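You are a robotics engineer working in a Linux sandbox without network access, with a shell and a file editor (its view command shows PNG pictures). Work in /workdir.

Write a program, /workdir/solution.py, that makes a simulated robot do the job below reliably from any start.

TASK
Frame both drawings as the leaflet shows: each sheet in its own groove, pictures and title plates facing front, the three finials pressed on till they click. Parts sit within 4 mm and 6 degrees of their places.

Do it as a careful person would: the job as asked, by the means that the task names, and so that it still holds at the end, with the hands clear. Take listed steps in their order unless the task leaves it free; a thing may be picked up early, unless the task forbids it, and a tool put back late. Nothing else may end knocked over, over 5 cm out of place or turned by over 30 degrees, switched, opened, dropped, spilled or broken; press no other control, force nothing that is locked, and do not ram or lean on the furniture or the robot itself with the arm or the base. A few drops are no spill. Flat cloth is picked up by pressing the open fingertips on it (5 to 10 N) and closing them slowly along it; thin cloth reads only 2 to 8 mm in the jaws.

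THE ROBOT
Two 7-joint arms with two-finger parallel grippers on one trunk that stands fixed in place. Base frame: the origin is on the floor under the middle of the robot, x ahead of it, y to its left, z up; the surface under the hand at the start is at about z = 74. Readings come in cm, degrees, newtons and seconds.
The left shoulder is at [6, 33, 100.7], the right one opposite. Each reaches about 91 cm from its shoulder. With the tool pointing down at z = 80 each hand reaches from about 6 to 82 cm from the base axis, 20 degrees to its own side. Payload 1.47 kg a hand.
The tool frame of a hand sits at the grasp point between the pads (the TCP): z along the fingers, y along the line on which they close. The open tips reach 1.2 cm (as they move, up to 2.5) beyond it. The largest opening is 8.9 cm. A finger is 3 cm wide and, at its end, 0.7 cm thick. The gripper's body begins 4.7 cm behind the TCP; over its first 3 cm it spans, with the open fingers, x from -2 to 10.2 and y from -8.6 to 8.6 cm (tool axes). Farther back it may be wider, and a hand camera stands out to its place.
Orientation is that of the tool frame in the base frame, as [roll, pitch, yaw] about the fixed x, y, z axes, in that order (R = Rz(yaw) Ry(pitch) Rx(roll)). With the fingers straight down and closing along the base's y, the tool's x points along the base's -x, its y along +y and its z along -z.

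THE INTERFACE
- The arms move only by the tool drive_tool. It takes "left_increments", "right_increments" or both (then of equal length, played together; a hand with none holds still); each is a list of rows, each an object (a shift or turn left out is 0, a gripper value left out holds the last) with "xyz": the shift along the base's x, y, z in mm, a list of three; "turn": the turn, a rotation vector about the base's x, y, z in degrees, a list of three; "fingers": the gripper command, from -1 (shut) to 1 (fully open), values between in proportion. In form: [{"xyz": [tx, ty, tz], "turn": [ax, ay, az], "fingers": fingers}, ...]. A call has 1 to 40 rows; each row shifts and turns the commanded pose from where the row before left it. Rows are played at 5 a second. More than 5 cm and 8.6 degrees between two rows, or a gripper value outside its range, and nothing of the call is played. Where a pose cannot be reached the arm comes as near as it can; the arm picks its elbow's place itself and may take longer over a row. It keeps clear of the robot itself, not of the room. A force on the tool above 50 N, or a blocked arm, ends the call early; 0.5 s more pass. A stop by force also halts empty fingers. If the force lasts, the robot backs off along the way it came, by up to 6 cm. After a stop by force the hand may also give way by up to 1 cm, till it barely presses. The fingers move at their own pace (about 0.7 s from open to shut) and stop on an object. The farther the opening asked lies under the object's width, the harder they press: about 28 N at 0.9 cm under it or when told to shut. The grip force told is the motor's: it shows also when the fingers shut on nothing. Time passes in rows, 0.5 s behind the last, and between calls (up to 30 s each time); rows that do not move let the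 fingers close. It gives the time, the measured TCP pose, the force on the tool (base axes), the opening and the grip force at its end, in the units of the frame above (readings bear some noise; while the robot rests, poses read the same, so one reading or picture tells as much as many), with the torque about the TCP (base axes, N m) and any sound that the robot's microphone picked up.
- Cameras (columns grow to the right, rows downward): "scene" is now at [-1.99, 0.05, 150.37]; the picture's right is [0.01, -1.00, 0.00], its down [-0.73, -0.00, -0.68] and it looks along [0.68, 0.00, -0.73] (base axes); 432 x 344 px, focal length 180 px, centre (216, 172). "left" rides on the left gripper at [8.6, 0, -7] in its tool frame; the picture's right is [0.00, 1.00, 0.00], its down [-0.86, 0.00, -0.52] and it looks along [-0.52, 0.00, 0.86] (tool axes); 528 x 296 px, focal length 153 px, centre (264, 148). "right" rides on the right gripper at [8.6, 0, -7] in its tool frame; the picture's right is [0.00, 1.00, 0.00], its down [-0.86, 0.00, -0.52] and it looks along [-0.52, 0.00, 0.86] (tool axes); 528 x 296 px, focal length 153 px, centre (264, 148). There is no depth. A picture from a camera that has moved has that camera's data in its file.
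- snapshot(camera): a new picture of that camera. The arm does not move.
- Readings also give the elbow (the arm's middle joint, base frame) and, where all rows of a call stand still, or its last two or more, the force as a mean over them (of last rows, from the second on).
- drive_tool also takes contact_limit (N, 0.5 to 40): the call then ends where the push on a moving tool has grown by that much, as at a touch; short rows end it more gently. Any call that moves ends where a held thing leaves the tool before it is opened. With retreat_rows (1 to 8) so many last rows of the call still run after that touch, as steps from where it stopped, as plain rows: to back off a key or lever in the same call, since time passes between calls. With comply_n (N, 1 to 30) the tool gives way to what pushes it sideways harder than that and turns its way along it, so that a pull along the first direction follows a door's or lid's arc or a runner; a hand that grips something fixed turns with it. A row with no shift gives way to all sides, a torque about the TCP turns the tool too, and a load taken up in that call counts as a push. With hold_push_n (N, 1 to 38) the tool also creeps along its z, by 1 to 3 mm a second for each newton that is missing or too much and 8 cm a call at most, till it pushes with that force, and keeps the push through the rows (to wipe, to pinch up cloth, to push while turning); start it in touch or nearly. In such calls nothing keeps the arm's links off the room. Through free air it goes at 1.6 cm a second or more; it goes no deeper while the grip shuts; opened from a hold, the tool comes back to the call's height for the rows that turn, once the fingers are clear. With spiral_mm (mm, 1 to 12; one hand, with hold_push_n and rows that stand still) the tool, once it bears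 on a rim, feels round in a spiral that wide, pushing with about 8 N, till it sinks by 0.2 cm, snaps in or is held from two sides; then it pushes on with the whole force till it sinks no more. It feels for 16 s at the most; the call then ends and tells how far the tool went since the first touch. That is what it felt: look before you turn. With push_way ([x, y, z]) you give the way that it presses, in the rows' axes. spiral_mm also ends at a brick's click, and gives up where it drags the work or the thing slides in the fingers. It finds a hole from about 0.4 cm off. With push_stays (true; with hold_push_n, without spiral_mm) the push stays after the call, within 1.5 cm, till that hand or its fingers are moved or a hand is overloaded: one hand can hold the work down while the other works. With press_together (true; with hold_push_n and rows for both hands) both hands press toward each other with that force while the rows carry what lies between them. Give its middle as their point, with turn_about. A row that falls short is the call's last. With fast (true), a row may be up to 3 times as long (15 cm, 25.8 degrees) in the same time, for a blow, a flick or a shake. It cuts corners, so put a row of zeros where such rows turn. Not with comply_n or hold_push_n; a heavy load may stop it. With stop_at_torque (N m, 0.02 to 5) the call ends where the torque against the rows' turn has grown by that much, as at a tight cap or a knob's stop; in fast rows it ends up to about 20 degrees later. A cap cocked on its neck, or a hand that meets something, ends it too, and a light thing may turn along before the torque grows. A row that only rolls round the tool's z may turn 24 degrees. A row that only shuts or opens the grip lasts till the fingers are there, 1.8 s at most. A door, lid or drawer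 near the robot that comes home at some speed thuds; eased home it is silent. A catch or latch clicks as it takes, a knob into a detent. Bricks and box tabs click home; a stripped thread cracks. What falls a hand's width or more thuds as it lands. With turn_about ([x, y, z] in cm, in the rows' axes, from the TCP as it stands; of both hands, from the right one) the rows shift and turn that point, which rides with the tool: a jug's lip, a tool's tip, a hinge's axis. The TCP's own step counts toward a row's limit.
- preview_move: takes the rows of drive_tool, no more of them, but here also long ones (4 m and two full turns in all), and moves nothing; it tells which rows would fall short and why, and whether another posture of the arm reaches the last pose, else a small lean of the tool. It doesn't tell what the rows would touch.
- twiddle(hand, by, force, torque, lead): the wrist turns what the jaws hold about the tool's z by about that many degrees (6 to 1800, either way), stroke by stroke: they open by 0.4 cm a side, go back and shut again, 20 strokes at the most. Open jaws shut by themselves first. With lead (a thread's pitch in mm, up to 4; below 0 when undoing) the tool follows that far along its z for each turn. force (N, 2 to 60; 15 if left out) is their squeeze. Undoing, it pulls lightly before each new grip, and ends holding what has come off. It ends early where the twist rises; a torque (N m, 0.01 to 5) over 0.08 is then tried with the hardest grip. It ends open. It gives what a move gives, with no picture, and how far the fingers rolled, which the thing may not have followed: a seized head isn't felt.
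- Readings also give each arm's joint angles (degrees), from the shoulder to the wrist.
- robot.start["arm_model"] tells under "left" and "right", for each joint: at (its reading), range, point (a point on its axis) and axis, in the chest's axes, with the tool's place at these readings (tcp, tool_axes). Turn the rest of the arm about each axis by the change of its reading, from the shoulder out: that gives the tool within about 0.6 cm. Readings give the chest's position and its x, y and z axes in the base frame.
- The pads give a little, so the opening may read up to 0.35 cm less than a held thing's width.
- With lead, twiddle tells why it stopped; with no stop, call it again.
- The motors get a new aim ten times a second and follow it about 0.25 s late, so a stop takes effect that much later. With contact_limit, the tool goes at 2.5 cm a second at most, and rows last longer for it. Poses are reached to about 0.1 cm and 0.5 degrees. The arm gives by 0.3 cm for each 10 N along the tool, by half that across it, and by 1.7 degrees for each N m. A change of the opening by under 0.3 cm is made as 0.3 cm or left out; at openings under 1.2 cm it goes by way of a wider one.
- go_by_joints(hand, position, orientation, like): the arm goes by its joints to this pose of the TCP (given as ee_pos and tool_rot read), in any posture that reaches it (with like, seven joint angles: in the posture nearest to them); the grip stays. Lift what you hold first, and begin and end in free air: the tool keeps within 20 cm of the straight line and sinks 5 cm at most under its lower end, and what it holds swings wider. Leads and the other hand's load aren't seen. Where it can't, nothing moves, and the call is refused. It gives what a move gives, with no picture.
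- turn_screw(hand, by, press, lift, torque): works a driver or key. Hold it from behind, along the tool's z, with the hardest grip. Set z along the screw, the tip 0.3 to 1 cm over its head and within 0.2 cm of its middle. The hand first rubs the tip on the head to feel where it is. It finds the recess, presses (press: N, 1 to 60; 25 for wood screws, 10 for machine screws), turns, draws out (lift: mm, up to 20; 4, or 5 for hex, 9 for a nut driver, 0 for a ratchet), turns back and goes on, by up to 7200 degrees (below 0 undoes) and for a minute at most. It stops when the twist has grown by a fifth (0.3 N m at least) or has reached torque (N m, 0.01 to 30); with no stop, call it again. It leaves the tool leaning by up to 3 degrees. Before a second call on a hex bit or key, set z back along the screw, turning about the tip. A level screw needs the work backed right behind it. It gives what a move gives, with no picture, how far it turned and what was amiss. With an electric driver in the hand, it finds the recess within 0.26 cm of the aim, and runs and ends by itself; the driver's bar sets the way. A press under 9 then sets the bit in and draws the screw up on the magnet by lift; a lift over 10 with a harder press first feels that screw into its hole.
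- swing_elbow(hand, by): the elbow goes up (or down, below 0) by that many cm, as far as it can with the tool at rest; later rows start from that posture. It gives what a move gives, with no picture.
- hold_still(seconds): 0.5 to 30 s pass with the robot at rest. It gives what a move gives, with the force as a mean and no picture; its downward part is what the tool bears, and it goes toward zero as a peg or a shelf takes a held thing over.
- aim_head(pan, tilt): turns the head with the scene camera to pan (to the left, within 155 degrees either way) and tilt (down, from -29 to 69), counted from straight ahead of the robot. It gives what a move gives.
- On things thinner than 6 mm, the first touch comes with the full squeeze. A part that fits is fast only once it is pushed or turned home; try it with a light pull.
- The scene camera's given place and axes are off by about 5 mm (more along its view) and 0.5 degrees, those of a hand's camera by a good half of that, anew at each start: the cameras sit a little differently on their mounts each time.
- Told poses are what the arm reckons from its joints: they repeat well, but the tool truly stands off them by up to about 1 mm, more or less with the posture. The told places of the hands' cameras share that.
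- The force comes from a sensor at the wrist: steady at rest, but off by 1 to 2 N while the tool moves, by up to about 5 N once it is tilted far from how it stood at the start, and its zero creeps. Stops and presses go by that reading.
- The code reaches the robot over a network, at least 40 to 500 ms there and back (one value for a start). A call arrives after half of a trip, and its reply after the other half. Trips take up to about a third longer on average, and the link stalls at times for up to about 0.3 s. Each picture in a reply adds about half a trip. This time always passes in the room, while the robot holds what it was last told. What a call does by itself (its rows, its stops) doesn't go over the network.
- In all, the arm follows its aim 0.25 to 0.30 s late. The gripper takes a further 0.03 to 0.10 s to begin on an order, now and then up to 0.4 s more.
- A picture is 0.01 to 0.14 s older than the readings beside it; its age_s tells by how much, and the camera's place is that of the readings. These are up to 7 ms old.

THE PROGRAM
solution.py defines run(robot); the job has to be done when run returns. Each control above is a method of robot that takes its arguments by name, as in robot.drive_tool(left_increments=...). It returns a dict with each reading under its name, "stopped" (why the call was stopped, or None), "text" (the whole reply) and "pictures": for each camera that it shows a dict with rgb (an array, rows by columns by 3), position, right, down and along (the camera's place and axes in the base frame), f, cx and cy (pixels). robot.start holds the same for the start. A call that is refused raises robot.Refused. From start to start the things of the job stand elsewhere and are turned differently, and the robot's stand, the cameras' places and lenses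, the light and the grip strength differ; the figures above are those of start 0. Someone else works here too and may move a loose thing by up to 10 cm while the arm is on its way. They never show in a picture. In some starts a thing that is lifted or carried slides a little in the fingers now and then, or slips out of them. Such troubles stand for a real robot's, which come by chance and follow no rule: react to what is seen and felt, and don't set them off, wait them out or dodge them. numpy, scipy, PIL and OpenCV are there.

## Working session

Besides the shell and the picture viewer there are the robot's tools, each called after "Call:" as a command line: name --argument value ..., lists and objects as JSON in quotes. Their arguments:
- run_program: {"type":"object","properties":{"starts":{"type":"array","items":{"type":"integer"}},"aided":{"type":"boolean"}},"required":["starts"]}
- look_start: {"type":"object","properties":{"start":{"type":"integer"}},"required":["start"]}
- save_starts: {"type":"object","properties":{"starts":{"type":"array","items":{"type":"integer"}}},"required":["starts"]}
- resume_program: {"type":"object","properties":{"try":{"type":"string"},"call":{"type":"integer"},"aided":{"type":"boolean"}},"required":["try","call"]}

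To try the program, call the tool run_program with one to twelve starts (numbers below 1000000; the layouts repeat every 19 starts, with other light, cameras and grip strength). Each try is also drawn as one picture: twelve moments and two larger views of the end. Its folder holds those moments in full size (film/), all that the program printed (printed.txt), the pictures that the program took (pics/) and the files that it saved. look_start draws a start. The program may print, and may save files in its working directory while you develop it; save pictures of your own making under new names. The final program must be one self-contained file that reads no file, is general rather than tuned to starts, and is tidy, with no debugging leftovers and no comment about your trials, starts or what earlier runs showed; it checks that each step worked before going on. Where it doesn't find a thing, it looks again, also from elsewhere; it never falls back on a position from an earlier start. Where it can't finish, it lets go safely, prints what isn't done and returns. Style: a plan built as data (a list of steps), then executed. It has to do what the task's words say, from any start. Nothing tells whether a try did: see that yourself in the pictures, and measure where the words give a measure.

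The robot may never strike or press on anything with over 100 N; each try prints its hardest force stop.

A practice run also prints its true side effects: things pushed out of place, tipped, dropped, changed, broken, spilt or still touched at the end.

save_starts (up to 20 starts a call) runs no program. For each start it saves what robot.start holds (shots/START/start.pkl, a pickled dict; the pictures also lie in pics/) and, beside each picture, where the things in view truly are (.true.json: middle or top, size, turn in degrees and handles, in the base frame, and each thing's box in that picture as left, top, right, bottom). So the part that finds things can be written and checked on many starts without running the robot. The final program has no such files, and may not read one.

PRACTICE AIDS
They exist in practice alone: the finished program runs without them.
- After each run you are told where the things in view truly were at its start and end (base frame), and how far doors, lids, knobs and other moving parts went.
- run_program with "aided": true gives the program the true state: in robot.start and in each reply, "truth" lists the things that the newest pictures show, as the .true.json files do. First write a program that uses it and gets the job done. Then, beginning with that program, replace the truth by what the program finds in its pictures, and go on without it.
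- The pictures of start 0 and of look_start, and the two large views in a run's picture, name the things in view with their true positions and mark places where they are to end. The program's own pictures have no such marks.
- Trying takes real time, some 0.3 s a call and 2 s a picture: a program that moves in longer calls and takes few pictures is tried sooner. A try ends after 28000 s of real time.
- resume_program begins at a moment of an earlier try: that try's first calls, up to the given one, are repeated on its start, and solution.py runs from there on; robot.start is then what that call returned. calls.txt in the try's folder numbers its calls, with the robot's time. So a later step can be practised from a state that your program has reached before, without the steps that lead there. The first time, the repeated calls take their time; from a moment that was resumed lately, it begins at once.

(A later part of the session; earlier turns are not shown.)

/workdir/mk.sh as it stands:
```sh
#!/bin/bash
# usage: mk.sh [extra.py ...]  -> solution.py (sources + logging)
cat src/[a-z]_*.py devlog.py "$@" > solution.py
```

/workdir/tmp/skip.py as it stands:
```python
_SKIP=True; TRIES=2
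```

```bash
cd /workdir && ./mk.sh tmp/skip.py && cat src/d_sight.py src/e_hunt.py src/f_parts.py src/g_shop.py
```

```text
# ---------------------------------------------------------------------------- fitting edges to pictures

Probes = namedtuple("Probes", "points pixels normals lengths peaks weights")
Fit = namedtuple("Fit", "pose length support share matches")

# For each material: its ranges of warmth and of greenness, and how much its lightness counts as greenness.
COLOURS = {"walnut": ((0.15, 1.0), (-0.4, -0.025), 0.06), "board": ((0.45, 0.8), (-0.12, -0.025), 0.06),
           "beech": ((0.15, 1.0), (-0.2, 0.3), 0.0), "gold": ((0.45, 2.5), (0.1, 0.7), 0.0),
           "green": ((-0.4, 0.31), (0.065, 0.4), -0.025), "cream": ((0.08, 0.34), (0.0, 0.06), 0.0),
           "blue": ((-0.2, 0.2), (-0.03, 0.035), 0.0), "silver": ((-0.15, 0.3), (-0.03, 0.045), 0.0),
           "glass": ((-0.15, 0.0), (0.012, 0.06), 0.0)}


class Camera:
    """What has been learnt of a camera: how it truly sits on its mount, and its colour cast."""

    def __init__(self, name):
        self.name, self.offset, self.white = name, np.eye(4), None


class View:
    """One picture, with the robot's own parts as they stood in it."""

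    def __init__(self, camera, picture, screens):
        self.camera, self.screens = camera, screens
        self.rgb = picture["rgb"].astype(np.float32)
        axes = np.column_stack([picture[key] for key in ("right", "down", "along")])
        self.told = pose(picture["position"], Rotation.from_matrix(axes).as_matrix())
        self.focal, self.centre = picture["f"], np.array([picture["cx"], picture["cy"]])
        self.size = np.array(self.rgb.shape[1::-1])

    @property
    def pose(self):
        return self.told @ self.camera.offset

    def project(self, points, at=None):
        """Pixels and depths of points in the base frame."""
        local = apply(inverse(self.pose if at is None else at), points)
        depth = np.maximum(local[..., 2], 0.5)
        return self.centre + self.focal * local[..., :2] / depth[..., None], local[..., 2]

    def shows(self, pixels, depth, margin=2):
        return (depth > 1.0) & ((pixels > margin) & (pixels < self.size - margin)).all(axis=-1)

    def sample(self, image, pixels):
        where = (pixels - 0.5).astype(np.float32).reshape(len(pixels), -1, 2)
        values = cv2.remap(image, where, None, cv2.INTER_CUBIC, borderMode=cv2.BORDER_REPLICATE)
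        return values.reshape(pixels.shape[:-1] + image.shape[2:])

    def hidden(self, points, things):
        """Which points are screened by the robot or by these placed shapes."""
        return screened(self.pose[:3, 3], points, list(things) + self.screens)

    def table(self):
        """The colours that it shows at points spread over the table."""
        points = corners(np.arange(26, 80, 2), np.arange(-44, 45, 2), [TABLE])
        pixels, depth = self.project(points)
        pixels = pixels[self.shows(pixels, depth) & ~self.hidden(points, [])]
        return 1 + (self.sample(self.rgb, pixels).clip(0) if len(pixels) > 10 else self.rgb.reshape(-1, 3))

    def balance(self):
        """Learns the camera's colour cast from the grey of the table."""
        self.camera.white = np.median(self.table / self.table.mean(axis=1, keepdims=True), axis=0)

    def tints(self):
        """For each pixel its lightness, warmth (red against blue) and greenness, as logarithms against the table."""
        smooth = cv2.GaussianBlur(self.rgb, (0, 0), 0.6) / self.camera.white
        red, green, blue = cv2.split(np.log(smooth + 8).astype(np.float32))
        grey = np.log(np.percentile(self.table.mean(axis=1), 65) + 8)
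        return (red + green + blue) / 3 - grey, red - blue, green - (red + blue) / 2

    def likeness(self, colour):
        """For each pixel, from 0 to 1, how well it has the colour."""
        lightness, warmth, greenness = self.tints
        *ranges, shading = COLOURS[colour]
        result = 1.0
        for tint, (low, high), soft in zip((warmth, greenness + shading * lightness), ranges, (0.06, 0.015)):
            result = result * np.clip(np.minimum(tint - low, high - tint) / soft + 0.5, 0, 1)
        return result

    def cover(self, things, colours=None, rim=1):
        """A mask of the pixels that the solids of these colours take up, with a rim around them."""
        mask = np.zeros(self.rgb.shape[:2], np.uint8)
        for shape, at in things:
            for colour, solid in zip(shape.colours, shape.solids):
                pixels, depth = self.project(apply(at, solid.corners))
                if (colours is None or colour in colours) and depth.max() > 1 and depth.min() > -3:
                    cv2.fillConvexPoly(mask, cv2.convexHull((pixels - 0.5).round().astype(np.int32)), 1)
        return cv2.dilate(mask, np.ones((2 * rim + 1, 2 * rim + 1))) > 0

    def slope(self, points, normals, about, at=None):
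        """Pixels by which edge points move along their normals for each cm and degree of a twist of frame `about`."""
        at = self.pose if at is None else at
        local = apply(inverse(at), points)
        tilt = -(normals * local[:, :2]).sum(axis=1) / local[:, 2]
        way = (np.column_stack([normals, tilt]) * self.focal / local[:, 2:]) @ at[:3, :3].T
        return np.hstack([way @ about[:3, :3], np.radians(np.cross(points - about[:3, 3], way)) @ about[:3, :3]])

    def probe(self, things, others, reach):
        """Cuts the visible edges of placed shapes into short pieces and finds the colour steps across each."""
        edges = np.vstack([np.concatenate([apply(at, shape.edges[:, :2]), shape.edges[:, 2:] @ at[:3, :3].T], axis=1)
                           for shape, at in things])
        facing = np.einsum("nkj,nj->nk", edges[:, 2:], self.pose[:3, 3] - edges[:, 0]) > 0
        bend = (edges[:, 2] * edges[:, 3]).sum(axis=1)
        rounded = (bend > 0.6) & (bend < 0.99995)
        ends = edges[np.where(rounded, facing.sum(axis=1) == 1, facing.any(axis=1)), :2]
        pixels, depth = self.project(ends)
        spans = np.minimum(np.linalg.norm(pixels[:, 1] - pixels[:, 0], axis=1), 400)
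        counts = np.where((depth.max(axis=1) > 1) & (spans > 0.5), np.ceil(spans / 7), 0).astype(int)
        edge = np.repeat(np.arange(len(ends)), counts)
        piece = np.arange(len(edge)) - np.repeat(np.cumsum(counts) - counts, counts)
        shares = (piece[:, None] + np.linspace(0.1, 0.9, 5)) / counts[edge, None]
        points = ends[edge, :1] + shares[..., None] * (ends[edge, 1:] - ends[edge, :1])
        pixels, depth = self.project(points)
        keep = self.shows(pixels, depth).all(axis=1)
        keep[keep] = ~self.hidden(points[keep, ::2].reshape(-1, 3), things + others).reshape(-1, 3).any(axis=1)
        if not keep.any():
            return None
        points, pixels = points[keep, 2], pixels[keep]
        along = pixels[:, -1] - pixels[:, 0]
        lengths = np.linalg.norm(along, axis=1) + 1e-6
        normals = along[:, ::-1] * (-1, 1) / lengths[:, None]
        offsets = np.arange(-reach - 1.5, reach + 1.6, 0.5)
        profile = self.sample(self.rgb, pixels[:, None] + offsets[:, None, None] * normals[:, None, None]).mean(axis=2)
        step = np.linalg.norm(profile[:, 2:] - profile[:, :-2], axis=2)
        before, here, after = step[:, :-2], step[:, 1:-1], step[:, 2:]
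        strength = np.where((here > before) & (here >= after), here, 0)
        places = offsets[2:-2] + 0.25 * (after - before) / np.maximum(2 * here - before - after, 1e-3)
        best = np.argsort(-strength, axis=1)[:, :4]
        strength = np.take_along_axis(strength, best, axis=1)
        weights = strength ** 2 / (strength ** 2 + 6.0 ** 2) * np.sqrt(strength / (strength[:, :1] + 1e-6))
        return Probes(points, pixels[:, 2], normals, np.minimum(lengths / 5.6, 1.5),
                      np.take_along_axis(places, best, axis=1), weights)


def agreement(offsets, peaks, weights, blur):
    """How well each probe, moved by its offset, meets each of its colour steps."""
    return weights * np.exp(-0.5 * ((offsets[..., None] - peaks) / blur) ** 2)


def settle(slope, peaks, weights, lengths, start, prior, blurs):
    """Moves the unknowns (in units of their spread) till the probes lie on the steps nearest to them."""
    x, rows = start, np.arange(len(peaks))
    for blur in blurs:
        met = agreement(slope @ x, peaks, weights, blur)
        nearest = met.argmax(axis=1)
        weight = lengths * met[rows, nearest] / max(blur, 0.7) ** 2
        x = np.linalg.solve((slope.T * weight) @ slope + np.eye(len(x)), slope.T @ (weight * peaks[rows, nearest]) - prior)
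    return x


def fit_edges(pieces, start, spread, views, others, about=None, focus=np.inf):
    """The pose near `start` at which the edges of the pieces (shapes placed in its frame) match the views.

    `spread` holds the likely error along and about each axis of the frame `about`; edges count
    less where they are farther from it than `focus`.
    """
    about = start if about is None else about
    spread, total, random = np.array(spread, float), np.zeros(6), np.random.default_rng(0)
    extent = max(np.linalg.norm(apply(start @ at, shape.middle) - about[:3, 3]) + shape.radius for shape, at in pieces)
    doubt = spread[:3].max() + np.radians(spread[3:].max()) * extent / 2
    for stage in range(3):
        at = about @ twist(total * spread) @ inverse(about) @ start
        things = [Placed(shape, at @ local) for shape, local in pieces]
        found = []
        for view in views:
            scale = view.focal / max(np.linalg.norm(view.pose[:3, 3] - about[:3, 3]), 8.0)
            probes = view.probe(things, others, np.clip(2.5 * doubt * scale, 3, 24) if stage == 0 else 3)
            if probes is not None:
                nearness = 1 / (1 + (np.linalg.norm(probes.points - about[:3, 3], axis=1) / focus) ** 4)
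                found.append((view, probes._replace(lengths=probes.lengths * nearness)))
        if not found:
            return Fit(start, 0.0, 0.0, 0.0, [])
        slope = np.vstack([view.slope(p.points, p.normals, about) for view, p in found]) * spread
        peaks, weights, lengths = (np.concatenate([getattr(p, key) for _, p in found]) for key in ("peaks", "weights", "lengths"))
        starts = [np.zeros(6)]
        if stage == 0:
            tries = random.normal(size=(1500, 6))
            blur = np.clip(0.4 * np.median(np.linalg.norm(slope, axis=1)), 0.8, 3.0)
            scores = agreement(tries @ slope.T, peaks, weights, blur).max(axis=2) @ lengths
            starts += list(tries[np.argsort(-scores)[:12]])
        blurs = (blur, blur, 0.7 * blur + 0.2, 1.0, 0.8, 0.8) if stage == 0 else (1.0, 0.8, 0.6, 0.6)
        ends = [settle(slope, peaks, weights, lengths, x, total, blurs) for x in starts]
        step = max(ends, key=lambda x: agreement(slope @ x, peaks, weights, 0.7).max(axis=1) @ lengths - 0.3 * x @ x)
        total = total + step
    matches, support = [], 0.0
    for view, p in found:
        met = agreement(view.slope(p.points, p.normals, about) * spread @ step, p.peaks, p.weights, 0.7)
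        offsets = p.peaks[np.arange(len(met)), met.argmax(axis=1)]
        weight = met.max(axis=1) * p.lengths
        matches.append((view, apply(inverse(at), p.points), p.pixels + offsets[:, None] * p.normals, p.normals, weight))
        support += weight.sum()
    return Fit(about @ twist(total * spread) @ inverse(about) @ start, lengths.sum(), support, support / lengths.sum(), matches)


MOUNT_DOUBT = np.array([0.3, 0.3, 0.4, 0.35, 0.35, 0.35])
ARM_DOUBT = np.array([0.05, 0.05, 0.05, 0.08, 0.08, 0.08])
ON_TABLE = np.array([1.0, 1.0, 0.02, 0.02, 0.02, 2.0])


def calibrate(camera, sightings):
    """Finds how a camera sits on its mount, and returns the corrected poses of the things that it saw.

    A sighting is a thing's pose, the spread of that pose and its matches in some views.
    """
    views = list({id(match[0]): match[0] for _, _, matches in sightings for match in matches}.values())
    spreads = np.array([MOUNT_DOUBT] + [ARM_DOUBT] * len(views) + [spread for _, spread, _ in sightings])
    x = np.zeros_like(spreads)
    for blur in (6.0, 2.0, 1.0, 0.6, 0.5, 0.5):
        changes = [twist(six) for six in x * spreads]
        system, pull = np.eye(x.size), -x.ravel()
        for thing, (at, _, matches) in enumerate(sightings, 1 + len(views)):
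            at = at @ changes[thing]
            for view, local, pixels, normals, weight in matches:
                shot = 1 + views.index(view)
                eye = view.told @ changes[0] @ changes[shot]
                points = apply(at, local)
                miss = ((pixels - view.project(points, eye)[0]) * normals).sum(axis=1)
                slope = np.zeros((len(points),) + x.shape)
                slope[:, 0] = slope[:, shot] = -view.slope(points, normals, eye, eye)
                slope[:, thing] = view.slope(points, normals, at, eye)
                slope = (slope * spreads).reshape(len(points), -1)
                weighted = slope.T * (weight / (1 + (miss / blur) ** 2) / 0.6 ** 2)
                system += weighted @ slope
                pull += weighted @ miss
        x += np.linalg.solve(system, pull).reshape(x.shape)
    camera.offset = twist(x[0] * spreads[0])
    return [at @ twist(six) for (at, _, _), six in zip(sightings, (x * spreads)[1 + len(views):])]


# ---------------------------------------------------------------------------- searching by colour

KINDRED = {"walnut": ("walnut", "board"), "board": ("walnut", "board"), "cream": ("cream", "beech")}


class Evidence:
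    """What some views say for (up to 1) and against (down to -1) a thing of one colour being at a point."""

    def __init__(self, views, colour, others):
        self.views, self.maps = views, []
        for view in views:
            like = view.likeness(colour)
            screened = view.cover([thing for thing in others if thing.shape.colours[0] not in ("beech", "glass")])
            verdict = np.where(screened, like, 2 * like - 1)
            verdict[view.cover(others, KINDRED.get(colour, (colour,))) | view.cover(view.screens)] = 0
            self.maps.append(verdict.astype(np.float32))

    def at(self, points):
        total, count = np.zeros(points.shape[:-1]), 0.3
        for view, verdict in zip(self.views, self.maps):
            pixels, depth = view.project(points)
            columns, rows = np.moveaxis(np.clip(pixels, 0, view.size - 1).astype(int), -1, 0)
            said = np.where(view.shows(pixels, depth, 0), verdict[rows, columns], 0)
            total, count = total + said, count + np.abs(said)
        return total / np.maximum(count, 0.6 * min(len(self.views), 4))

    def of(self, shape, poses):
        """The mean verdict on a shape at each of many poses."""
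        return self.at(np.einsum("nij,pj->npi", poses[:, :3, :3], shape.filling) + poses[:, None, :3, 3]).mean(axis=1)

    def overlap(self, thing):
        """From 0 to 1, how well a placed shape's outline and the patch of its colour around it agree."""
        hits, faults = 0.0, 0.1
        for view, verdict in zip(self.views, self.maps):
            scale = view.focal / max(view.project(apply(thing.pose, thing.shape.middle))[1], 5.0)
            inner, edge, near = (view.cover([thing], thing.shape.colours[:1], rim) for rim in (0, 1, 2 + int(1.2 * scale)))
            hits += verdict[inner].clip(0).sum() / scale ** 2
            faults += (verdict[near & ~edge].clip(0).sum() - verdict[inner].clip(None, 0).sum()) / scale ** 2
        return hits / (hits + faults)

    def improve(self, shape, start, spread):
        """A pose near `start` with a better verdict; `spread` is along and about the base's axes."""
        random, best = np.random.default_rng(0), start
        for scale in (1.0, 0.8, 0.6, 0.4, 0.3):
            steps = random.normal(size=(80, 6)) * spread * scale
            steps[0] = 0
            about = pose(apply(best, shape.middle))
            tries = np.array([about @ twist(step) @ inverse(about) @ best for step in steps])
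            best = about @ twist(steps[np.argsort(-self.of(shape, tries))[:6]].mean(axis=0)) @ inverse(about) @ best
        return best

    def sweep(self, shape, rests, spots, count, yaws=range(0, 360, 12)):
        """The best few poses of a shape that rests in one of these ways on one of these spots."""
        poses = []
        for rest in rests:
            lowest = apply(rest, shape.corners - shape.middle)[:, 2].min()
            middles = spots - lowest * Z
            verdicts = self.at(middles[:, None] + shape.radius / 6 * np.vstack([np.eye(3)[:2], -np.eye(3)[:2]])).mean(axis=1)
            middles = middles[np.argsort(-verdicts + 1e-3 * np.random.default_rng(0).random(len(spots)))[:600]]
            for yaw in yaws:
                some = np.repeat([spin(Z, yaw) @ rest @ pose(-shape.middle)], len(middles), axis=0)
                some[:, :3, 3] += middles
                poses.append(some)
        poses = np.concatenate(poses)
        poses = poses[np.argsort(-self.of(shape, poses))[:3000]]
        found = []
        while len(poses) and len(found) < count:
            found.append(poses[0])
            far = np.linalg.norm(poses[:, :3, 3] - poses[0, :3, 3], axis=1) > shape.radius / 2
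            poses = poses[far | (np.einsum("nij,ij->n", poses[:, :3, :3], poses[0, :3, :3]) < 2.4)]
        return found


# ---------------------------------------------------------------------------- the parts of the frame

Hold = namedtuple("Hold", "tool width opening cost")

# alike:  turns of the shape that change nothing       rests: the ways in which it can stand or lie
# mouth:  its height over its seat as it first enters  inside: the height under which it is safely in
# play:   how far it may be off in x and y as it enters wobble: how far it may lean in its rack
Kind = namedtuple("Kind", "name shape alike rests holds mouth inside play wobble", defaults=[0.4])


def holds(points, closings, angles, bites):
    """All ways to take a shape, as tool poses in its frame, each with what speaks against it.

    A point is (place, cost), a closing (axis, width, opening, cost) and a bite (how far the tips
    go past the point, how far the point lies off the middle of the pads, cost).
    """
    result = []
    for (point, a), (axis, width, opening, b), angle, (past, off, c), side in itertools.product(
            points, closings, angles, bites, (1, -1)):
        way = apply(spin(axis, angle), -Z)
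        tool = frame(point, way, np.cross(side * axis, way)) @ shift(-off, 0, past - tip_reach(width))
        result.append(Hold(tool, width, opening, a + b + c))
    return sorted(result, key=lambda hold: hold.cost)


def both_ways(*values):
    return sorted({sign * value for value in values for sign in (1, -1)})


HALF_TURN = spin(Z, 180)
CORNER_BITES = [(0.75, off, 4) for off in both_ways(0.75)] + [(0.55, off, 7) for off in both_ways(0.95)]
POST_HOLDS = holds([(z * Z, cost) for z, cost in ((11.2, 0), (9.5, 4), (6.8, 8), (4.0, 12), (1.5, 16), (0.6, 20))],
                   [(Y, 3.0, 5.2, 0), (X, 2.2, 4.4, 6), (Y, 3.0, 3.9, 8), (X, 2.2, 3.1, 14)],
                   both_ways(0, 30, 45, 60, 90, 120), [(2.0, 0, 0), (0.8, 0, 3)] + CORNER_BITES)
POST_RESTS = [SAME, spin(X, 90), spin(Y, 90)]
SHEET_HOLDS = holds([(12.0 * Z, 0)], [(Y, SHEET_THICKNESS, 2.2, 0)], both_ways(0, 15), [(1.5, 0, 0)])
PLATE_HOLDS = holds([(0.9 * Z, 0)], [(X, 5.6, 7.0, 0), (X, 5.6, 6.4, 8)], both_ways(0, 16, 22, 30, 40),
                    [(past, off, cost) for past, cost in ((0.55, 0), (0.4, 3)) for off in both_ways(0, 0.5)])
FINIAL_HOLDS = holds([(2.14 * Z, 0)], [(Y, 1.9, 3.7, 0), (Y, 1.9, 2.8, 8)], both_ways(0, 30, 45, 60, 90),
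                     [(1.7, 0, 0), (0.7, 0, 3)] + CORNER_BITES)
RAIL_HOLDS = holds([((x, 0, 0.6), abs(x) * 3) for x in both_ways(0, 4)], [(Y, 3.2, 5.2, 0), (Y, 3.2, 4.2, 8)],
                   both_ways(0, 20), [(1.15, 0, 0), (0.35, 0, 12)])


def post_kind(name, alike):
    return Kind(name, POST, alike, POST_RESTS, POST_HOLDS, 1.5, 0.7, (0.15, 0.15))


def sheet_kind(name, shape, alike):
    return Kind(name, shape, alike, [spin(X, 90)], SHEET_HOLDS, POST_HEIGHT, 9.0, (0.2, 0.14))


def plate_kind(colour):
    return Kind("plate", title_plate(colour), [SAME], [spin(X, 90)], PLATE_HOLDS, 1.0, 0.65, (0.13, 0.11), 3.0)


END_POST, MIDDLE_POST = post_kind("end post", [SAME]), post_kind("middle post", [SAME, HALF_TURN])
BACKING, PANE = sheet_kind("backing", sheet("board"), [SAME]), sheet_kind("pane", sheet("glass"), [SAME])
POT, LEAF = sheet_kind("drawing", sheet("cream"), [SAME]), sheet_kind("drawing", sheet("blue"), [SAME])
MOUNT = sheet_kind("mount", window_mount(), [SAME])
TOP_RAIL = Kind("rail", RAIL, [SAME, HALF_TURN], [SAME, spin(X, 90)], RAIL_HOLDS, PIN_HEIGHT, 1.3, (0.12, 0.12))
KNOB = Kind("finial", FINIAL, [spin(Z, a) for a in range(0, 360, 15)], [SAME, spin(Y, 85)], FINIAL_HOLDS,
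            PIN_HEIGHT - RAIL_THICKNESS, 0.55, (0.12, 0.12))
SIGNS = {"left": 1, "right": -1}


class Part(Body):
    """A part with its home in the rack of one side and its seat on the plinth."""

    def __init__(self, name, kind, side, home, seat):
        super().__init__(name, kind.shape)
        self.kind, self.side, self.home, self.seat = kind, side, home, seat
        self.last_seen, self.gripped, self.doubt, self.shunned = None, None, None, []

    def lose(self):
        self.last_seen, self.place, self.carrier = self.pose, None, None


def parts():
    """The kit, by name. In the racks all parts face the robot; the plinth's -x end is its left end."""
    kit = []

    def add(name, kind, side, home, seat, turn=0):
        home = shift(home[0], SIGNS[side] * home[1], home[2]) @ spin(Z, turn - 90)
        kit.append(Part(name, kind, side, home, pose(seat) @ spin(Z, turn)))

    top = POST_HEIGHT + RAIL_THICKNESS
    for side, sign in SIGNS.items():
        add(f"{side} post", END_POST, side, (2, -4, 0), (-sign * POST_PITCH, POST_LINE, 0), 90 - 90 * sign)
        add(f"{side} finial", KNOB, side, (-5, -4, 0), (-sign * POST_PITCH, POST_LINE, top))
        add(f"{side} title plate", plate_kind("gold" if sign > 0 else "silver"), side, (-10.5, -4, 0.2),
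            (-sign * POST_PITCH / 2, PLATE_LINE, 0))
        for groove, kind in enumerate((BACKING, POT if sign > 0 else LEAF, MOUNT, PANE)):
            add(f"{side} {kind.name}", kind, side, (SHEET_SLOTS[kind.name], 6, -1.4),
                (-sign * POST_PITCH / 2, POST_LINE + (1.5 - groove) * GROOVE_PITCH, 0))
    add("middle post", MIDDLE_POST, "left", (2, -9.8, 0), (0, POST_LINE, 0))
    add("middle finial", KNOB, "left", (-5, -9.8, 0), (0, POST_LINE, top))
    kit.append(Part("rail", TOP_RAIL, "right", shift(0, 9.9, 0.8), shift(0, POST_LINE, POST_HEIGHT)))
    return {part.name: part for part in kit}


# ---------------------------------------------------------------------------- the workplace

RACK_TOP, PLINTH_TOP = TABLE + 1.8, TABLE + 2.4
TABLE_FRONT, TABLE_BACK, TABLE_SIDE = 23.0, 85.0, 64.0
FURNITURE = [Placed(Shape(("table", box(200, 200, -10, 0))), shift(TABLE_FRONT + 100, 0, TABLE)),
             Placed(Shape(("leaflet", box(20, 200, 0, 34))), shift(TABLE_BACK + 10, 0, TABLE))]


class Shop:
    """The robot and all that is known of the things around it."""

    def __init__(self, robot):
        self.link = Link(robot)
        self.hands = {side: Hand(self.link, side) for side in SIGNS}
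        self.cameras = {name: Camera(name) for name in ("scene", *SIGNS)}
        self.plinth = Body("plinth", PLINTH)
        self.racks = {side: Body(f"{side} rack", rack(sign)) for side, sign in SIGNS.items()}
        self.parts = parts()
        self.doubted = set()

    def things(self, *but):
        bodies = [self.plinth, *self.racks.values(), *self.parts.values()]
        return [body.placed for body in bodies if body.known and body not in but]

    def carried_by(self, body):
        return [part for part in self.parts.values() if part.carrier is body]

    def other_hand(self, hand):
        return next(other for other in self.hands.values() if other is not hand)

    def obstacles(self, hand, *but):
        """What a hand has to keep clear of. The other hand is parked while it moves."""
        other = self.other_hand(hand)
        return Obstacles(self.things(*but) + FURNITURE + [Placed(gripper(FULL_OPENING), other.park)] + limbs(other.chain, other.rest))

    def hands_for(self, place):
        """Both hands, the one on the side of the place first."""
        middle = np.mean([body.pose[1, 3] for body in self.racks.values() if body.known] or 0)
        return sorted(self.hands.values(), key=lambda hand: hand.sign * (middle - place[1]))

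    def look(self, name):
        picture = self.link.robot.snapshot(camera=name)["pictures"][name]
        screens = [Placed(gripper(round(hand.opening, 1)), hand.pose) for hand in self.hands.values()]
        screens += [arm for hand in self.hands.values() if hand.side != name for arm in limbs(hand.chain, hand.joints)]
        view = View(self.cameras[name], picture, screens)
        if view.camera.white is None:
            view.balance()
        return view

    def ground(self, spots):
        """The spots, each at the height of the table or of the rack or plinth that stands there."""
        spots = np.array(spots, float)
        spots[:, 2] = TABLE
        for body in (self.plinth, *self.racks.values()):
            if body.known:
                spots[body.shape.distance(apply(inverse(body.pose), spots + Z)) < 0, 2] = body.pose[2, 3]
        return spots

    def spots(self, pitch, about=None, within=None):
        """A grid over the table, or over the part of it near a place."""
        spots = corners(np.arange(TABLE_FRONT, TABLE_BACK, pitch), np.arange(-TABLE_SIDE, TABLE_SIDE, pitch), [TABLE])
        if about is not None:
            spots = spots[np.linalg.norm(spots[:, :2] - about[:2], axis=1) < within]
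        return self.ground(spots)
```

```bash
cd /workdir && cat src/h_motion.py src/i_find.py
```

```text
# ---------------------------------------------------------------------------- getting about

CEILING, ROOM, SLIDE = 116.0, 1.8, 2.4
HAND_CAMERA = pose((8.6, 0, -7)) @ spin(Y, -31) @ spin(Z, 90)


def crossings(start, goal):
    """Lists of poses that lead to the goal: turning the short way, and with a whole turn more either way."""
    yield [goal]
    for whole in sorted((-360, 360), key=lambda turn: turn * between(start, goal)[1][2]):
        shares = np.linspace(0, 1, 7)[1:]
        yield [pose(at[:3, 3], (spin(Z, whole * share) @ at)[:3, :3]) for share in shares for at in [blend(start, goal, share)]]


def routes(shop, hand, goal, opening):
    """Paths that rise, cross clear of everything and come down to the goal, each with the joints at its end."""
    load = shop.carried_by(hand)
    obstacles = shop.obstacles(hand, *load)
    fingers = gripper(round(max(opening, hand.opening), 1))

    def clear(tool):
        return obstacles.gap(fingers, tool) > ROOM and all(
            obstacles.gap(part.shape, moved(tool @ part.place, -sag * Z)) > 0.5 * ROOM for part in load for sag in (0, SLIDE))

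    start, reach = hand.aim, hand.chain.within_reach
    for leap, which in itertools.product((40, 90), range(3)):
        for height in np.arange(min(start[2, 3], goal[2, 3]), CEILING, 2.0):
            top, end = (at_height(at, max(at[2, 3], height)) for at in (start, goal))
            across = [reach(at) for at in [top] + stations(top, *list(crossings(top, end))[which])]
            if all(map(clear, across[::-1])):
                path = [reach(at) for at in stations(start, top)] + across[1:]
                path += [reach(at) for at in stations(end, goal)[:-1]] + [goal]
                joints = hand.chain.follow(path, hand.joints, leap)
                if joints is not None:
                    yield path, joints
                    break


def travel(shop, hand, goal, opening=None, onward=()):
    """Goes to a pose in free air, if it can in a posture from which the way leads on through others."""
    if goal is not hand.park:
        park(shop, shop.other_hand(hand))
    path = None
    for option, joints in routes(shop, hand, goal, opening or 0.0):
        leads_on = hand.chain.follow(map(hand.chain.within_reach, stations(goal, *onward)), joints) is not None
        path = option if leads_on or path is None else path
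        if leads_on:
            break
    if path is None:
        raise Trouble(f"the {hand.side} hand finds no way to {np.round(goal[:3, 3])}")
    if hand.move(*path, opening=opening, rest=1):
        raise Trouble(f"the {hand.side} hand was stopped on its way")
    way, turn = apart(hand.pose, goal)
    if way > 0.6 or turn > 2.5:
        hand.aim = hand.pose
        raise Trouble(f"the {hand.side} hand fell short of {np.round(goal[:3, 3])}")


def above(shop, hand, tool, opening):
    """The lowest pose over a tool pose at which the gripper has room all round."""
    obstacles = shop.obstacles(hand, *shop.carried_by(hand))
    rise = next((z for z in np.arange(3.0, 20.0) if obstacles.gap(gripper(opening), moved(tool, z * Z)) > ROOM + 0.2), 20.0)
    return hand.chain.within_reach(moved(tool, rise * Z))


def park(shop, hand):
    """Takes a hand out of the way and sets its posture right again."""
    goal = hand.park
    if apart(hand.aim, goal)[0] > 1:
        try:
            travel(shop, hand, goal)
        except Trouble:
            hand.aim = hand.pose
            hand.move(*map(hand.chain.within_reach, stations(hand.aim, at_height(hand.aim, goal[2, 3]))))
            hand.move(pose(goal[:3, 3], hand.aim[:3, :3]))
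    if np.abs(hand.joints - hand.rest).max() > 20:
        hand.swing_home()


def postures(hand, tool, obstacles):
    """The joint angles in which an arm comes to a pose from its park, turning one way round or the other."""
    for way in itertools.islice(crossings(hand.park, moved(tool, 10 * Z)), 2):
        path = [*map(hand.chain.within_reach, stations(hand.park, *way, pace=12, sweep=24)), tool]
        joints = hand.chain.follow(path, hand.rest, leap=70)
        if joints is not None and (lean(tool) < 25 or min(obstacles.gap(*arm) for arm in limbs(hand.chain, joints)[1:]) > 0):
            yield joints


def discomfort(hand, tool, obstacles):
    """What speaks against the posture that a pose needs; None where the arm does not get there."""
    efforts = []
    for joints in postures(hand, tool, obstacles):
        efforts.append(strain(joints))
        if abs(joints[6]) < 150:
            break
    return min(efforts, default=None)


def viewpoint(shop, hand, body, used, distance):
    """A tool pose from which the hand's camera sees a body well, and otherwise than from the used ones."""
    obstacles, others = shop.obstacles(hand), shop.things(body)
    points, choices = apply(body.pose, body.shape.filling), []
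    for side, tilt, farther in itertools.product(range(0, 360, 30), (25, 0, -15), (0, 4, 9, 15)):
        tool = pointing_down((0, 0, 0), side, tilt)
        eye = tool @ HAND_CAMERA
        tool = moved(tool, body.middle - eye[:3, 3] - (distance + farther) * eye[:3, 2])
        if obstacles.gap(gripper(FULL_OPENING), tool) > ROOM + 0.2:
            eye = tool @ HAND_CAMERA
            again = max([eye[:3, 2] @ (at @ HAND_CAMERA)[:3, 2] for at in used], default=0.0)
            cost = 40 * screened(eye[:3, 3], points, others).mean() + 0.8 * farther + 50 * max(again - 0.6, 0)
            choices.append((cost + 0.02 * apart(hand.aim, tool)[1], tool))
    best = (np.inf, None)
    for cost, tool in sorted(choices, key=lambda choice: choice[0]):
        if cost > best[0]:
            break
        effort = discomfort(hand, tool, obstacles)
        if effort is not None and cost + effort < best[0]:
            best = (cost + effort, tool)
    return best[1]


Carry = namedtuple("Carry", "cost hand hold take leave floor")
RISES = (0.0, 1.5, 3.0, 5.0, 8.0, 12.0)


def plan_carry(shop, hand, part, start, target, inside):
    """The best way to take a part at one pose and bring it to within `inside` above another; or None."""
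    obstacles = shop.obstacles(hand, part)

    def option(hold, at, floors):
        """The cost and tool pose of the best turn of a hold at a pose, and how near to it the tool can come."""
        tools = [at @ turn @ hold.tool for turn in part.kind.alike]
        costs = [0.25 * lean(tool) + 0.03 * apart(tool, hand.aim)[1] for tool in tools]
        fingers, itself, best = gripper(hold.opening), Obstacles([Placed(part.shape, at)]), (np.inf, None, None)

        def gap(tool):
            return min(obstacles.gap(fingers, tool), obstacles.gap(gripper(hold.width), tool))

        for cost, tool in sorted(zip(costs, tools), key=lambda pair: pair[0]):
            if cost > best[0] or lean(tool) > 62:
                continue
            cost += 15 * sum(which is hand and np.dot(apart(tool, bad), (1, 0.1)) < 1.2 for which, bad in part.shunned)
            floor = next((z for z in floors if gap(moved(tool, z * Z)) > 0.12), None)
            if floor is None:
                continue
            gaps = [gap(moved(tool, (floor + z) * Z)) for z in RISES]
            if min(gaps) < 0.12 or min(itself.gap(fingers, moved(tool, z * Z)) for z in RISES) < 0.05:
                continue
            effort = discomfort(hand, moved(tool, floor * Z), obstacles)
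            if effort is not None:
                best = min(best, (cost + effort + 20 * max(0.6 - min(gaps[1:]), 0), tool, floor), key=lambda b: b[0])
        return best

    best = None
    for hold in part.kind.holds:
        if best is not None and hold.cost >= best.cost:
            break
        if min(lean(target @ turn @ hold.tool) for turn in part.kind.alike[:2]) > 62:
            continue
        first, take, _ = option(hold, start, (0.0,))
        if take is not None and (best is None or hold.cost + first < best.cost):
            second, leave, floor = option(hold, target, np.linspace(0, max(0.6 * inside, 0.01), 12))
            if leave is not None and (best is None or hold.cost + first + second < best.cost):
                best = Carry(hold.cost + first + second, hand, hold, take, leave, floor)
    return best


# ---------------------------------------------------------------------------- finding parts

Sighting = namedtuple("Sighting", "pose merit")


def about_middle(shape, turn):
    return pose(shape.middle) @ turn @ pose(-shape.middle)


def underside(shape, at):
    return apply(at, shape.corners)[:, 2].min()


def settled(shop, part, at):
    """The pose, put right where the part nearly rests in one of its usual ways; else None."""
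    up, middle = at[2, :3], apply(at, part.shape.middle)
    downs = [sign * rest[2, :3] for rest in part.kind.rests for sign in ((1,) if rest is SAME else (1, -1))]
    if part.kind is KNOB:
        downs = [Z, np.r_[np.sin(np.radians(85)) * unit(up[:2] + 1e-9), np.cos(np.radians(85))]]
    nearest = max(downs, key=lambda way: way @ up)
    if nearest @ up < np.cos(np.arctan2(0.8, part.shape.radius)):
        return None
    at = at @ about_middle(part.shape, pose(axes=Rotation.align_vectors([up], [nearest])[0].as_matrix()))
    ground = shop.ground(apply(at, part.shape.filling))[:, 2].max()
    gap = underside(part.shape, at) - ground
    return moved(at, -gap * Z) if abs(gap) < 0.7 else None


def sight(shop, part, views, evidence, start, doubt=1.0):
    """Fits a loose part to the views. Its merit, up to 1, tells how well edges and colour agree."""
    pieces, others = [(part.shape, SAME)], shop.things(part)
    lever = np.degrees(doubt * 0.3 / part.shape.radius)
    free = [0.3 * doubt] * 3 + [2 * lever] * 3
    fit = fit_edges(pieces, start, free, views, others, pose(apply(start, part.shape.middle)))
    at, bonus = settled(shop, part, fit.pose), 0.0
    if at is not None:
        fit = fit_edges(pieces, at, [0.2, 0.2, 0.04, 0.2, 0.2, lever], views, others, pose(apply(at, part.shape.middle)))
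        bonus = 0.015
    edges = fit.share * fit.support / (fit.support + 2) * (apply(fit.pose, part.shape.middle)[0] < TABLE_BACK - 2)
    return Sighting(fit.pose, bonus + np.sqrt(edges * evidence.overlap(Placed(part.shape, fit.pose))))


def best_way_round(shop, part, views, evidence, at):
    """The best sighting near a pose, also with the part turned end for end and rolled over."""
    turns = [SAME] if at[2, 2] > 0.9 else [SAME, spin(at[2, :3] * (1, 1, 0), 180)]
    rolls = [SAME, spin(Z, 90)] if part.shape is POST else [SAME]
    starts = [at @ about_middle(part.shape, turn @ roll) for turn in turns for roll in rolls]
    return max((sight(shop, part, views, evidence, start) for start in starts), key=lambda seen: seen.merit)


def hunt(shop, part, views, about=None, within=None):
    """The likeliest place of a loose part in the views, on the whole table or near a spot."""
    evidence = Evidence(views, part.shape.colours[0], shop.things(part))
    spots = shop.spots(min(1.0, part.shape.radius / 4), about, within)
    starts = [at for rest in part.kind.rests for at in evidence.sweep(part.shape, [rest], spots, 2)]
    tumble = np.r_[[part.shape.radius / 10] * 3, 8, 8, 8]
    for start in evidence.sweep(part.shape, part.kind.rests, spots + 0.4 * part.shape.radius * Z, 1) + starts[::2]:
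        starts.append(evidence.improve(part.shape, evidence.improve(part.shape, start, tumble), tumble / 2))
    best = max((sight(shop, part, views, evidence, start) for start in starts), key=lambda seen: seen.merit)
    return max(best, best_way_round(shop, part, views, evidence, best.pose), key=lambda seen: seen.merit)


def presence(shop, part, views, at):
    """How well the views show the part at a pose: above 0.45 if it is there."""
    others = shop.things(part)
    fit = fit_edges([(part.shape, SAME)], at, [0.08, 0.08, 0.05, 1.2, 0.3, 0.5], views, others)
    if part.kind is PANE:
        return fit.share + 0.15
    return fit.share + 0.2 * Evidence(views, part.shape.colours[0], others).of(part.shape, fit.pose[None])[0]


def pieces_of(shop, body):
    return [(body.shape, SAME)] + [(part.shape, part.place) for part in shop.carried_by(body) if part.kind is not PANE]


def refit(shop, body, views, start, spread, about=None, focus=np.inf):
    """Fits a rack or the plinth, with all that stands in it."""
    return fit_edges(pieces_of(shop, body), start, spread, views, shop.things(body, *shop.carried_by(body)), about, focus)


def find_stand(shop, body, views, spots, yaws):
    """Looks for a rack or the plinth on these spots of the table; tells whether it is there."""
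    evidence = Evidence(views, body.shape.colours[0], shop.things(body, *shop.carried_by(body)))
    found = levelled(evidence.sweep(body.shape, [SAME], spots, 1, yaws)[0], RACK_TOP if body is not shop.plinth else PLINTH_TOP)
    if body is shop.plinth:
        found = evidence.improve(body.shape, found, np.array([1, 1, 0, 0, 0, 4]))
        starts = [found, found @ HALF_TURN]
    else:
        starts = [found @ shift(x, y) for x in (-2, 0, 2) for y in (-2, 0, 2)]
    fit = max((refit(shop, body, views, start, [1, 1, 0.1, 0.1, 0.1, 3]) for start in starts), key=lambda fit: fit.support)
    if fit.share > 0.55:
        body.put(levelled(fit.pose, found[2, 3]))
    return fit.share > 0.55


def find_stands(shop, bodies):
    """Finds racks and plinth with the scene camera, turning the head where one does not show."""
    missing = list(bodies)
    for aim in (None, (0, 55), (20, 50), (-20, 50)):
        if aim is not None:
            shop.link.call("aim_head", pan=aim[0], tilt=aim[1])
        views, spots = [shop.look("scene")], shop.spots(1.0)
        spots[:, 2] = TABLE
        for body in list(missing):
            sign = next((SIGNS[side] for side, one in shop.racks.items() if one is body), 0)
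            if find_stand(shop, body, views, spots[sign * spots[:, 1] >= 10 * abs(sign)], (0,) if sign else range(0, 180, 12)):
                missing.remove(body)
        if not missing:
            return views[0]
    raise Trouble(f"the {missing[0].name} is not to be seen")


def anchor(shop, body, view, spot):
    """Puts a rack or the plinth where a close view has it, most exactly near a spot. Raises if it has been moved."""
    start = levelled(body.pose, PLINTH_TOP if body is shop.plinth else RACK_TOP)
    about = pose(spot, start[:3, :3])
    fit = refit(shop, body, [view], start, [0.2, 0.2, 0.015, 0.04, 0.04, 0.6], about)
    if fit.length < 25:
        return fit
    if fit.share < 0.52:
        wide = refit(shop, body, [view], start, [0.8, 0.8, 0.015, 0.04, 0.04, 3.0], about)
        fit = wide if wide.share > fit.share + 0.08 else fit
    if fit.share < 0.38:
        shop.doubted.add(body)
        raise Trouble(f"the {body.name} is not where it was")
    body.put(refit(shop, body, [view], fit.pose, [0.15, 0.15, 0.05, 0.15, 0.15, 0.3], about, focus=8).pose)
    return fit


def stripes(view, others, at):
    """How strongly the +x face of a post at this pose shows grooves; None where the view does not tell."""
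    across = np.arange(-2, 2, 0.1) * GROOVE_PITCH
    points = apply(at, corners([1.1], across, np.arange(1.5, 12.6, 1.0))).reshape(len(across), -1, 3)
    pixels, depth = view.project(points)
    seen = view.shows(pixels, depth).all(axis=0) & ~view.hidden(points[::13].reshape(-1, 3), others).reshape(4, -1).any(axis=0)
    seen &= unit(view.pose[:3, 3] - points[20, 5]) @ at[:3, 0] > 0.3
    seen &= np.linalg.norm(pixels[-1] - pixels[0], axis=1) > 11
    if seen.sum() < 3:
        return None
    lightness = view.sample(view.tints[0], pixels[:, seen])
    lightness -= np.polynomial.polynomial.polyvander(across, 1) @ np.polynomial.polynomial.polyfit(across, lightness, 1)
    return float(np.abs((lightness * np.exp(2j * np.pi * across / GROOVE_PITCH)[:, None]).mean()))


def grooves_turned(shop, part, views):
    """Whether an end post has its grooves on the other side than thought; None where the views do not tell."""
    faces = [[stripes(view, shop.things(part), part.pose @ turn) for view in views] for turn in (SAME, HALF_TURN)]
    front, back = (max((value for value in face if value is not None), default=None) for face in faces)
    if front is not None and back is not None:
        return back > front
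    if front is not None or back is not None:
        return front < 0.025 if back is None else back > 0.025
    return None


def inspect(shop, part):
    """Looks at a loose part from several sides and notes how it lies; tells whether it was there."""
    hand, views, used = shop.hands_for(part.middle)[0], [], []
    for count in range(1, 6):
        tool = viewpoint(shop, hand, part, used, 15 + 0.8 * part.shape.radius)
        if tool is None:
            break
        used.append(tool)
        try:
            travel(shop, hand, tool, FULL_OPENING)
        except Trouble:
            continue
        views.append(shop.look(hand.side))
        if len(views) >= 2:
            evidence = Evidence(views, part.shape.colours[0], shop.things(part))
            seen = best_way_round(shop, part, views, evidence, part.pose)
            if seen.merit < 0.72:
                seen = max(seen, hunt(shop, part, views, part.middle, 13), key=lambda one: one.merit)
            if seen.merit > 0.5:
                part.put(seen.pose)
                turned_over = grooves_turned(shop, part, views) if part.kind is END_POST else False
                if turned_over:
                    part.put(part.pose @ HALF_TURN)
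                if turned_over is not None and seen.merit > 0.8 - 0.05 * count:
                    return True
    return False


def overview(shop, hand, spot, sides=(0, 45, 90)):
    """Views of the table around a spot, from above and from aslant."""
    views = []
    for side in sides:
        tilt = 25 * max(1 - abs(side) / 75, 0)
        back = heading(side * hand.sign) * (2.5 - side / 14) - 9.5 * X
        goal = hand.chain.within_reach(pointing_down(np.r_[spot[:2], 100.0] + back, side * hand.sign, tilt))
        try:
            travel(shop, hand, above(shop, hand, moved(goal, -3 * Z), FULL_OPENING), FULL_OPENING)
            views.append(shop.look(hand.side))
        except Trouble:
            continue
    return views


def survey(shop):
    """Finds the racks, the plinth and the parts, and learns how the cameras sit on their mounts."""
    for hand in shop.hands.values():
        hand.swing_home()
    for part in shop.parts.values():
        part.place, part.carrier = part.home, shop.racks[part.side]
    stands = [*shop.racks.values(), shop.plinth]
    scene, views = find_stands(shop, stands), {}
    for side, hand in shop.hands.items():
        views[side] = [shop.look(side)] + overview(shop, hand, shop.racks[side].pose[:3, 3], (90, 45, 0, -60))
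        park(shop, hand)
        if len(views[side]) < 4:
            raise Trouble(f"the {side} rack could not be looked over")
        learn_mount(shop, views[side][1:], [shop.racks[side], shop.plinth])
    learn_mount(shop, [scene], stands, trusted=True)
    gone = [part for part in shop.parts.values() if presence(shop, part, views[part.side][1:], part.pose) < 0.45]
    for part in gone:
        part.lose()
    for part in gone:
        seen = hunt(shop, part, views[part.side], part.last_seen[:3, 3], 14 + 2.5 * part.shape.radius)
        if seen.merit > 0.45:
            part.put(seen.pose)


def learn_mount(shop, views, bodies, trusted=False):
    """Calibrates the camera of these views on racks and plinth, whose places improve too unless they are trusted."""
    rough = [1.0, 1.0, 0.3, 0.3, 0.3, 1.5]
    for spread in (rough, [0.25, 0.25, 0.2, 0.3, 0.3, 0.5], [0.1, 0.1, 0.1, 0.15, 0.15, 0.15]):
        sightings = []
        for body in bodies:
            others = shop.things(body)
            pieces = pieces_of(shop, body) if spread is rough else [(body.shape, SAME)]
            fits = [fit_edges(pieces, body.pose, spread, [view], others) for view in views]
            matches = [match for fit in fits if fit.share > 0.45 for match in fit.matches]
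            sightings.append((body.pose, ARM_DOUBT if trusted else ON_TABLE, matches))
        for body, at in zip(bodies, calibrate(views[0].camera, sightings)):
            if not trusted:
                body.put(at)
```

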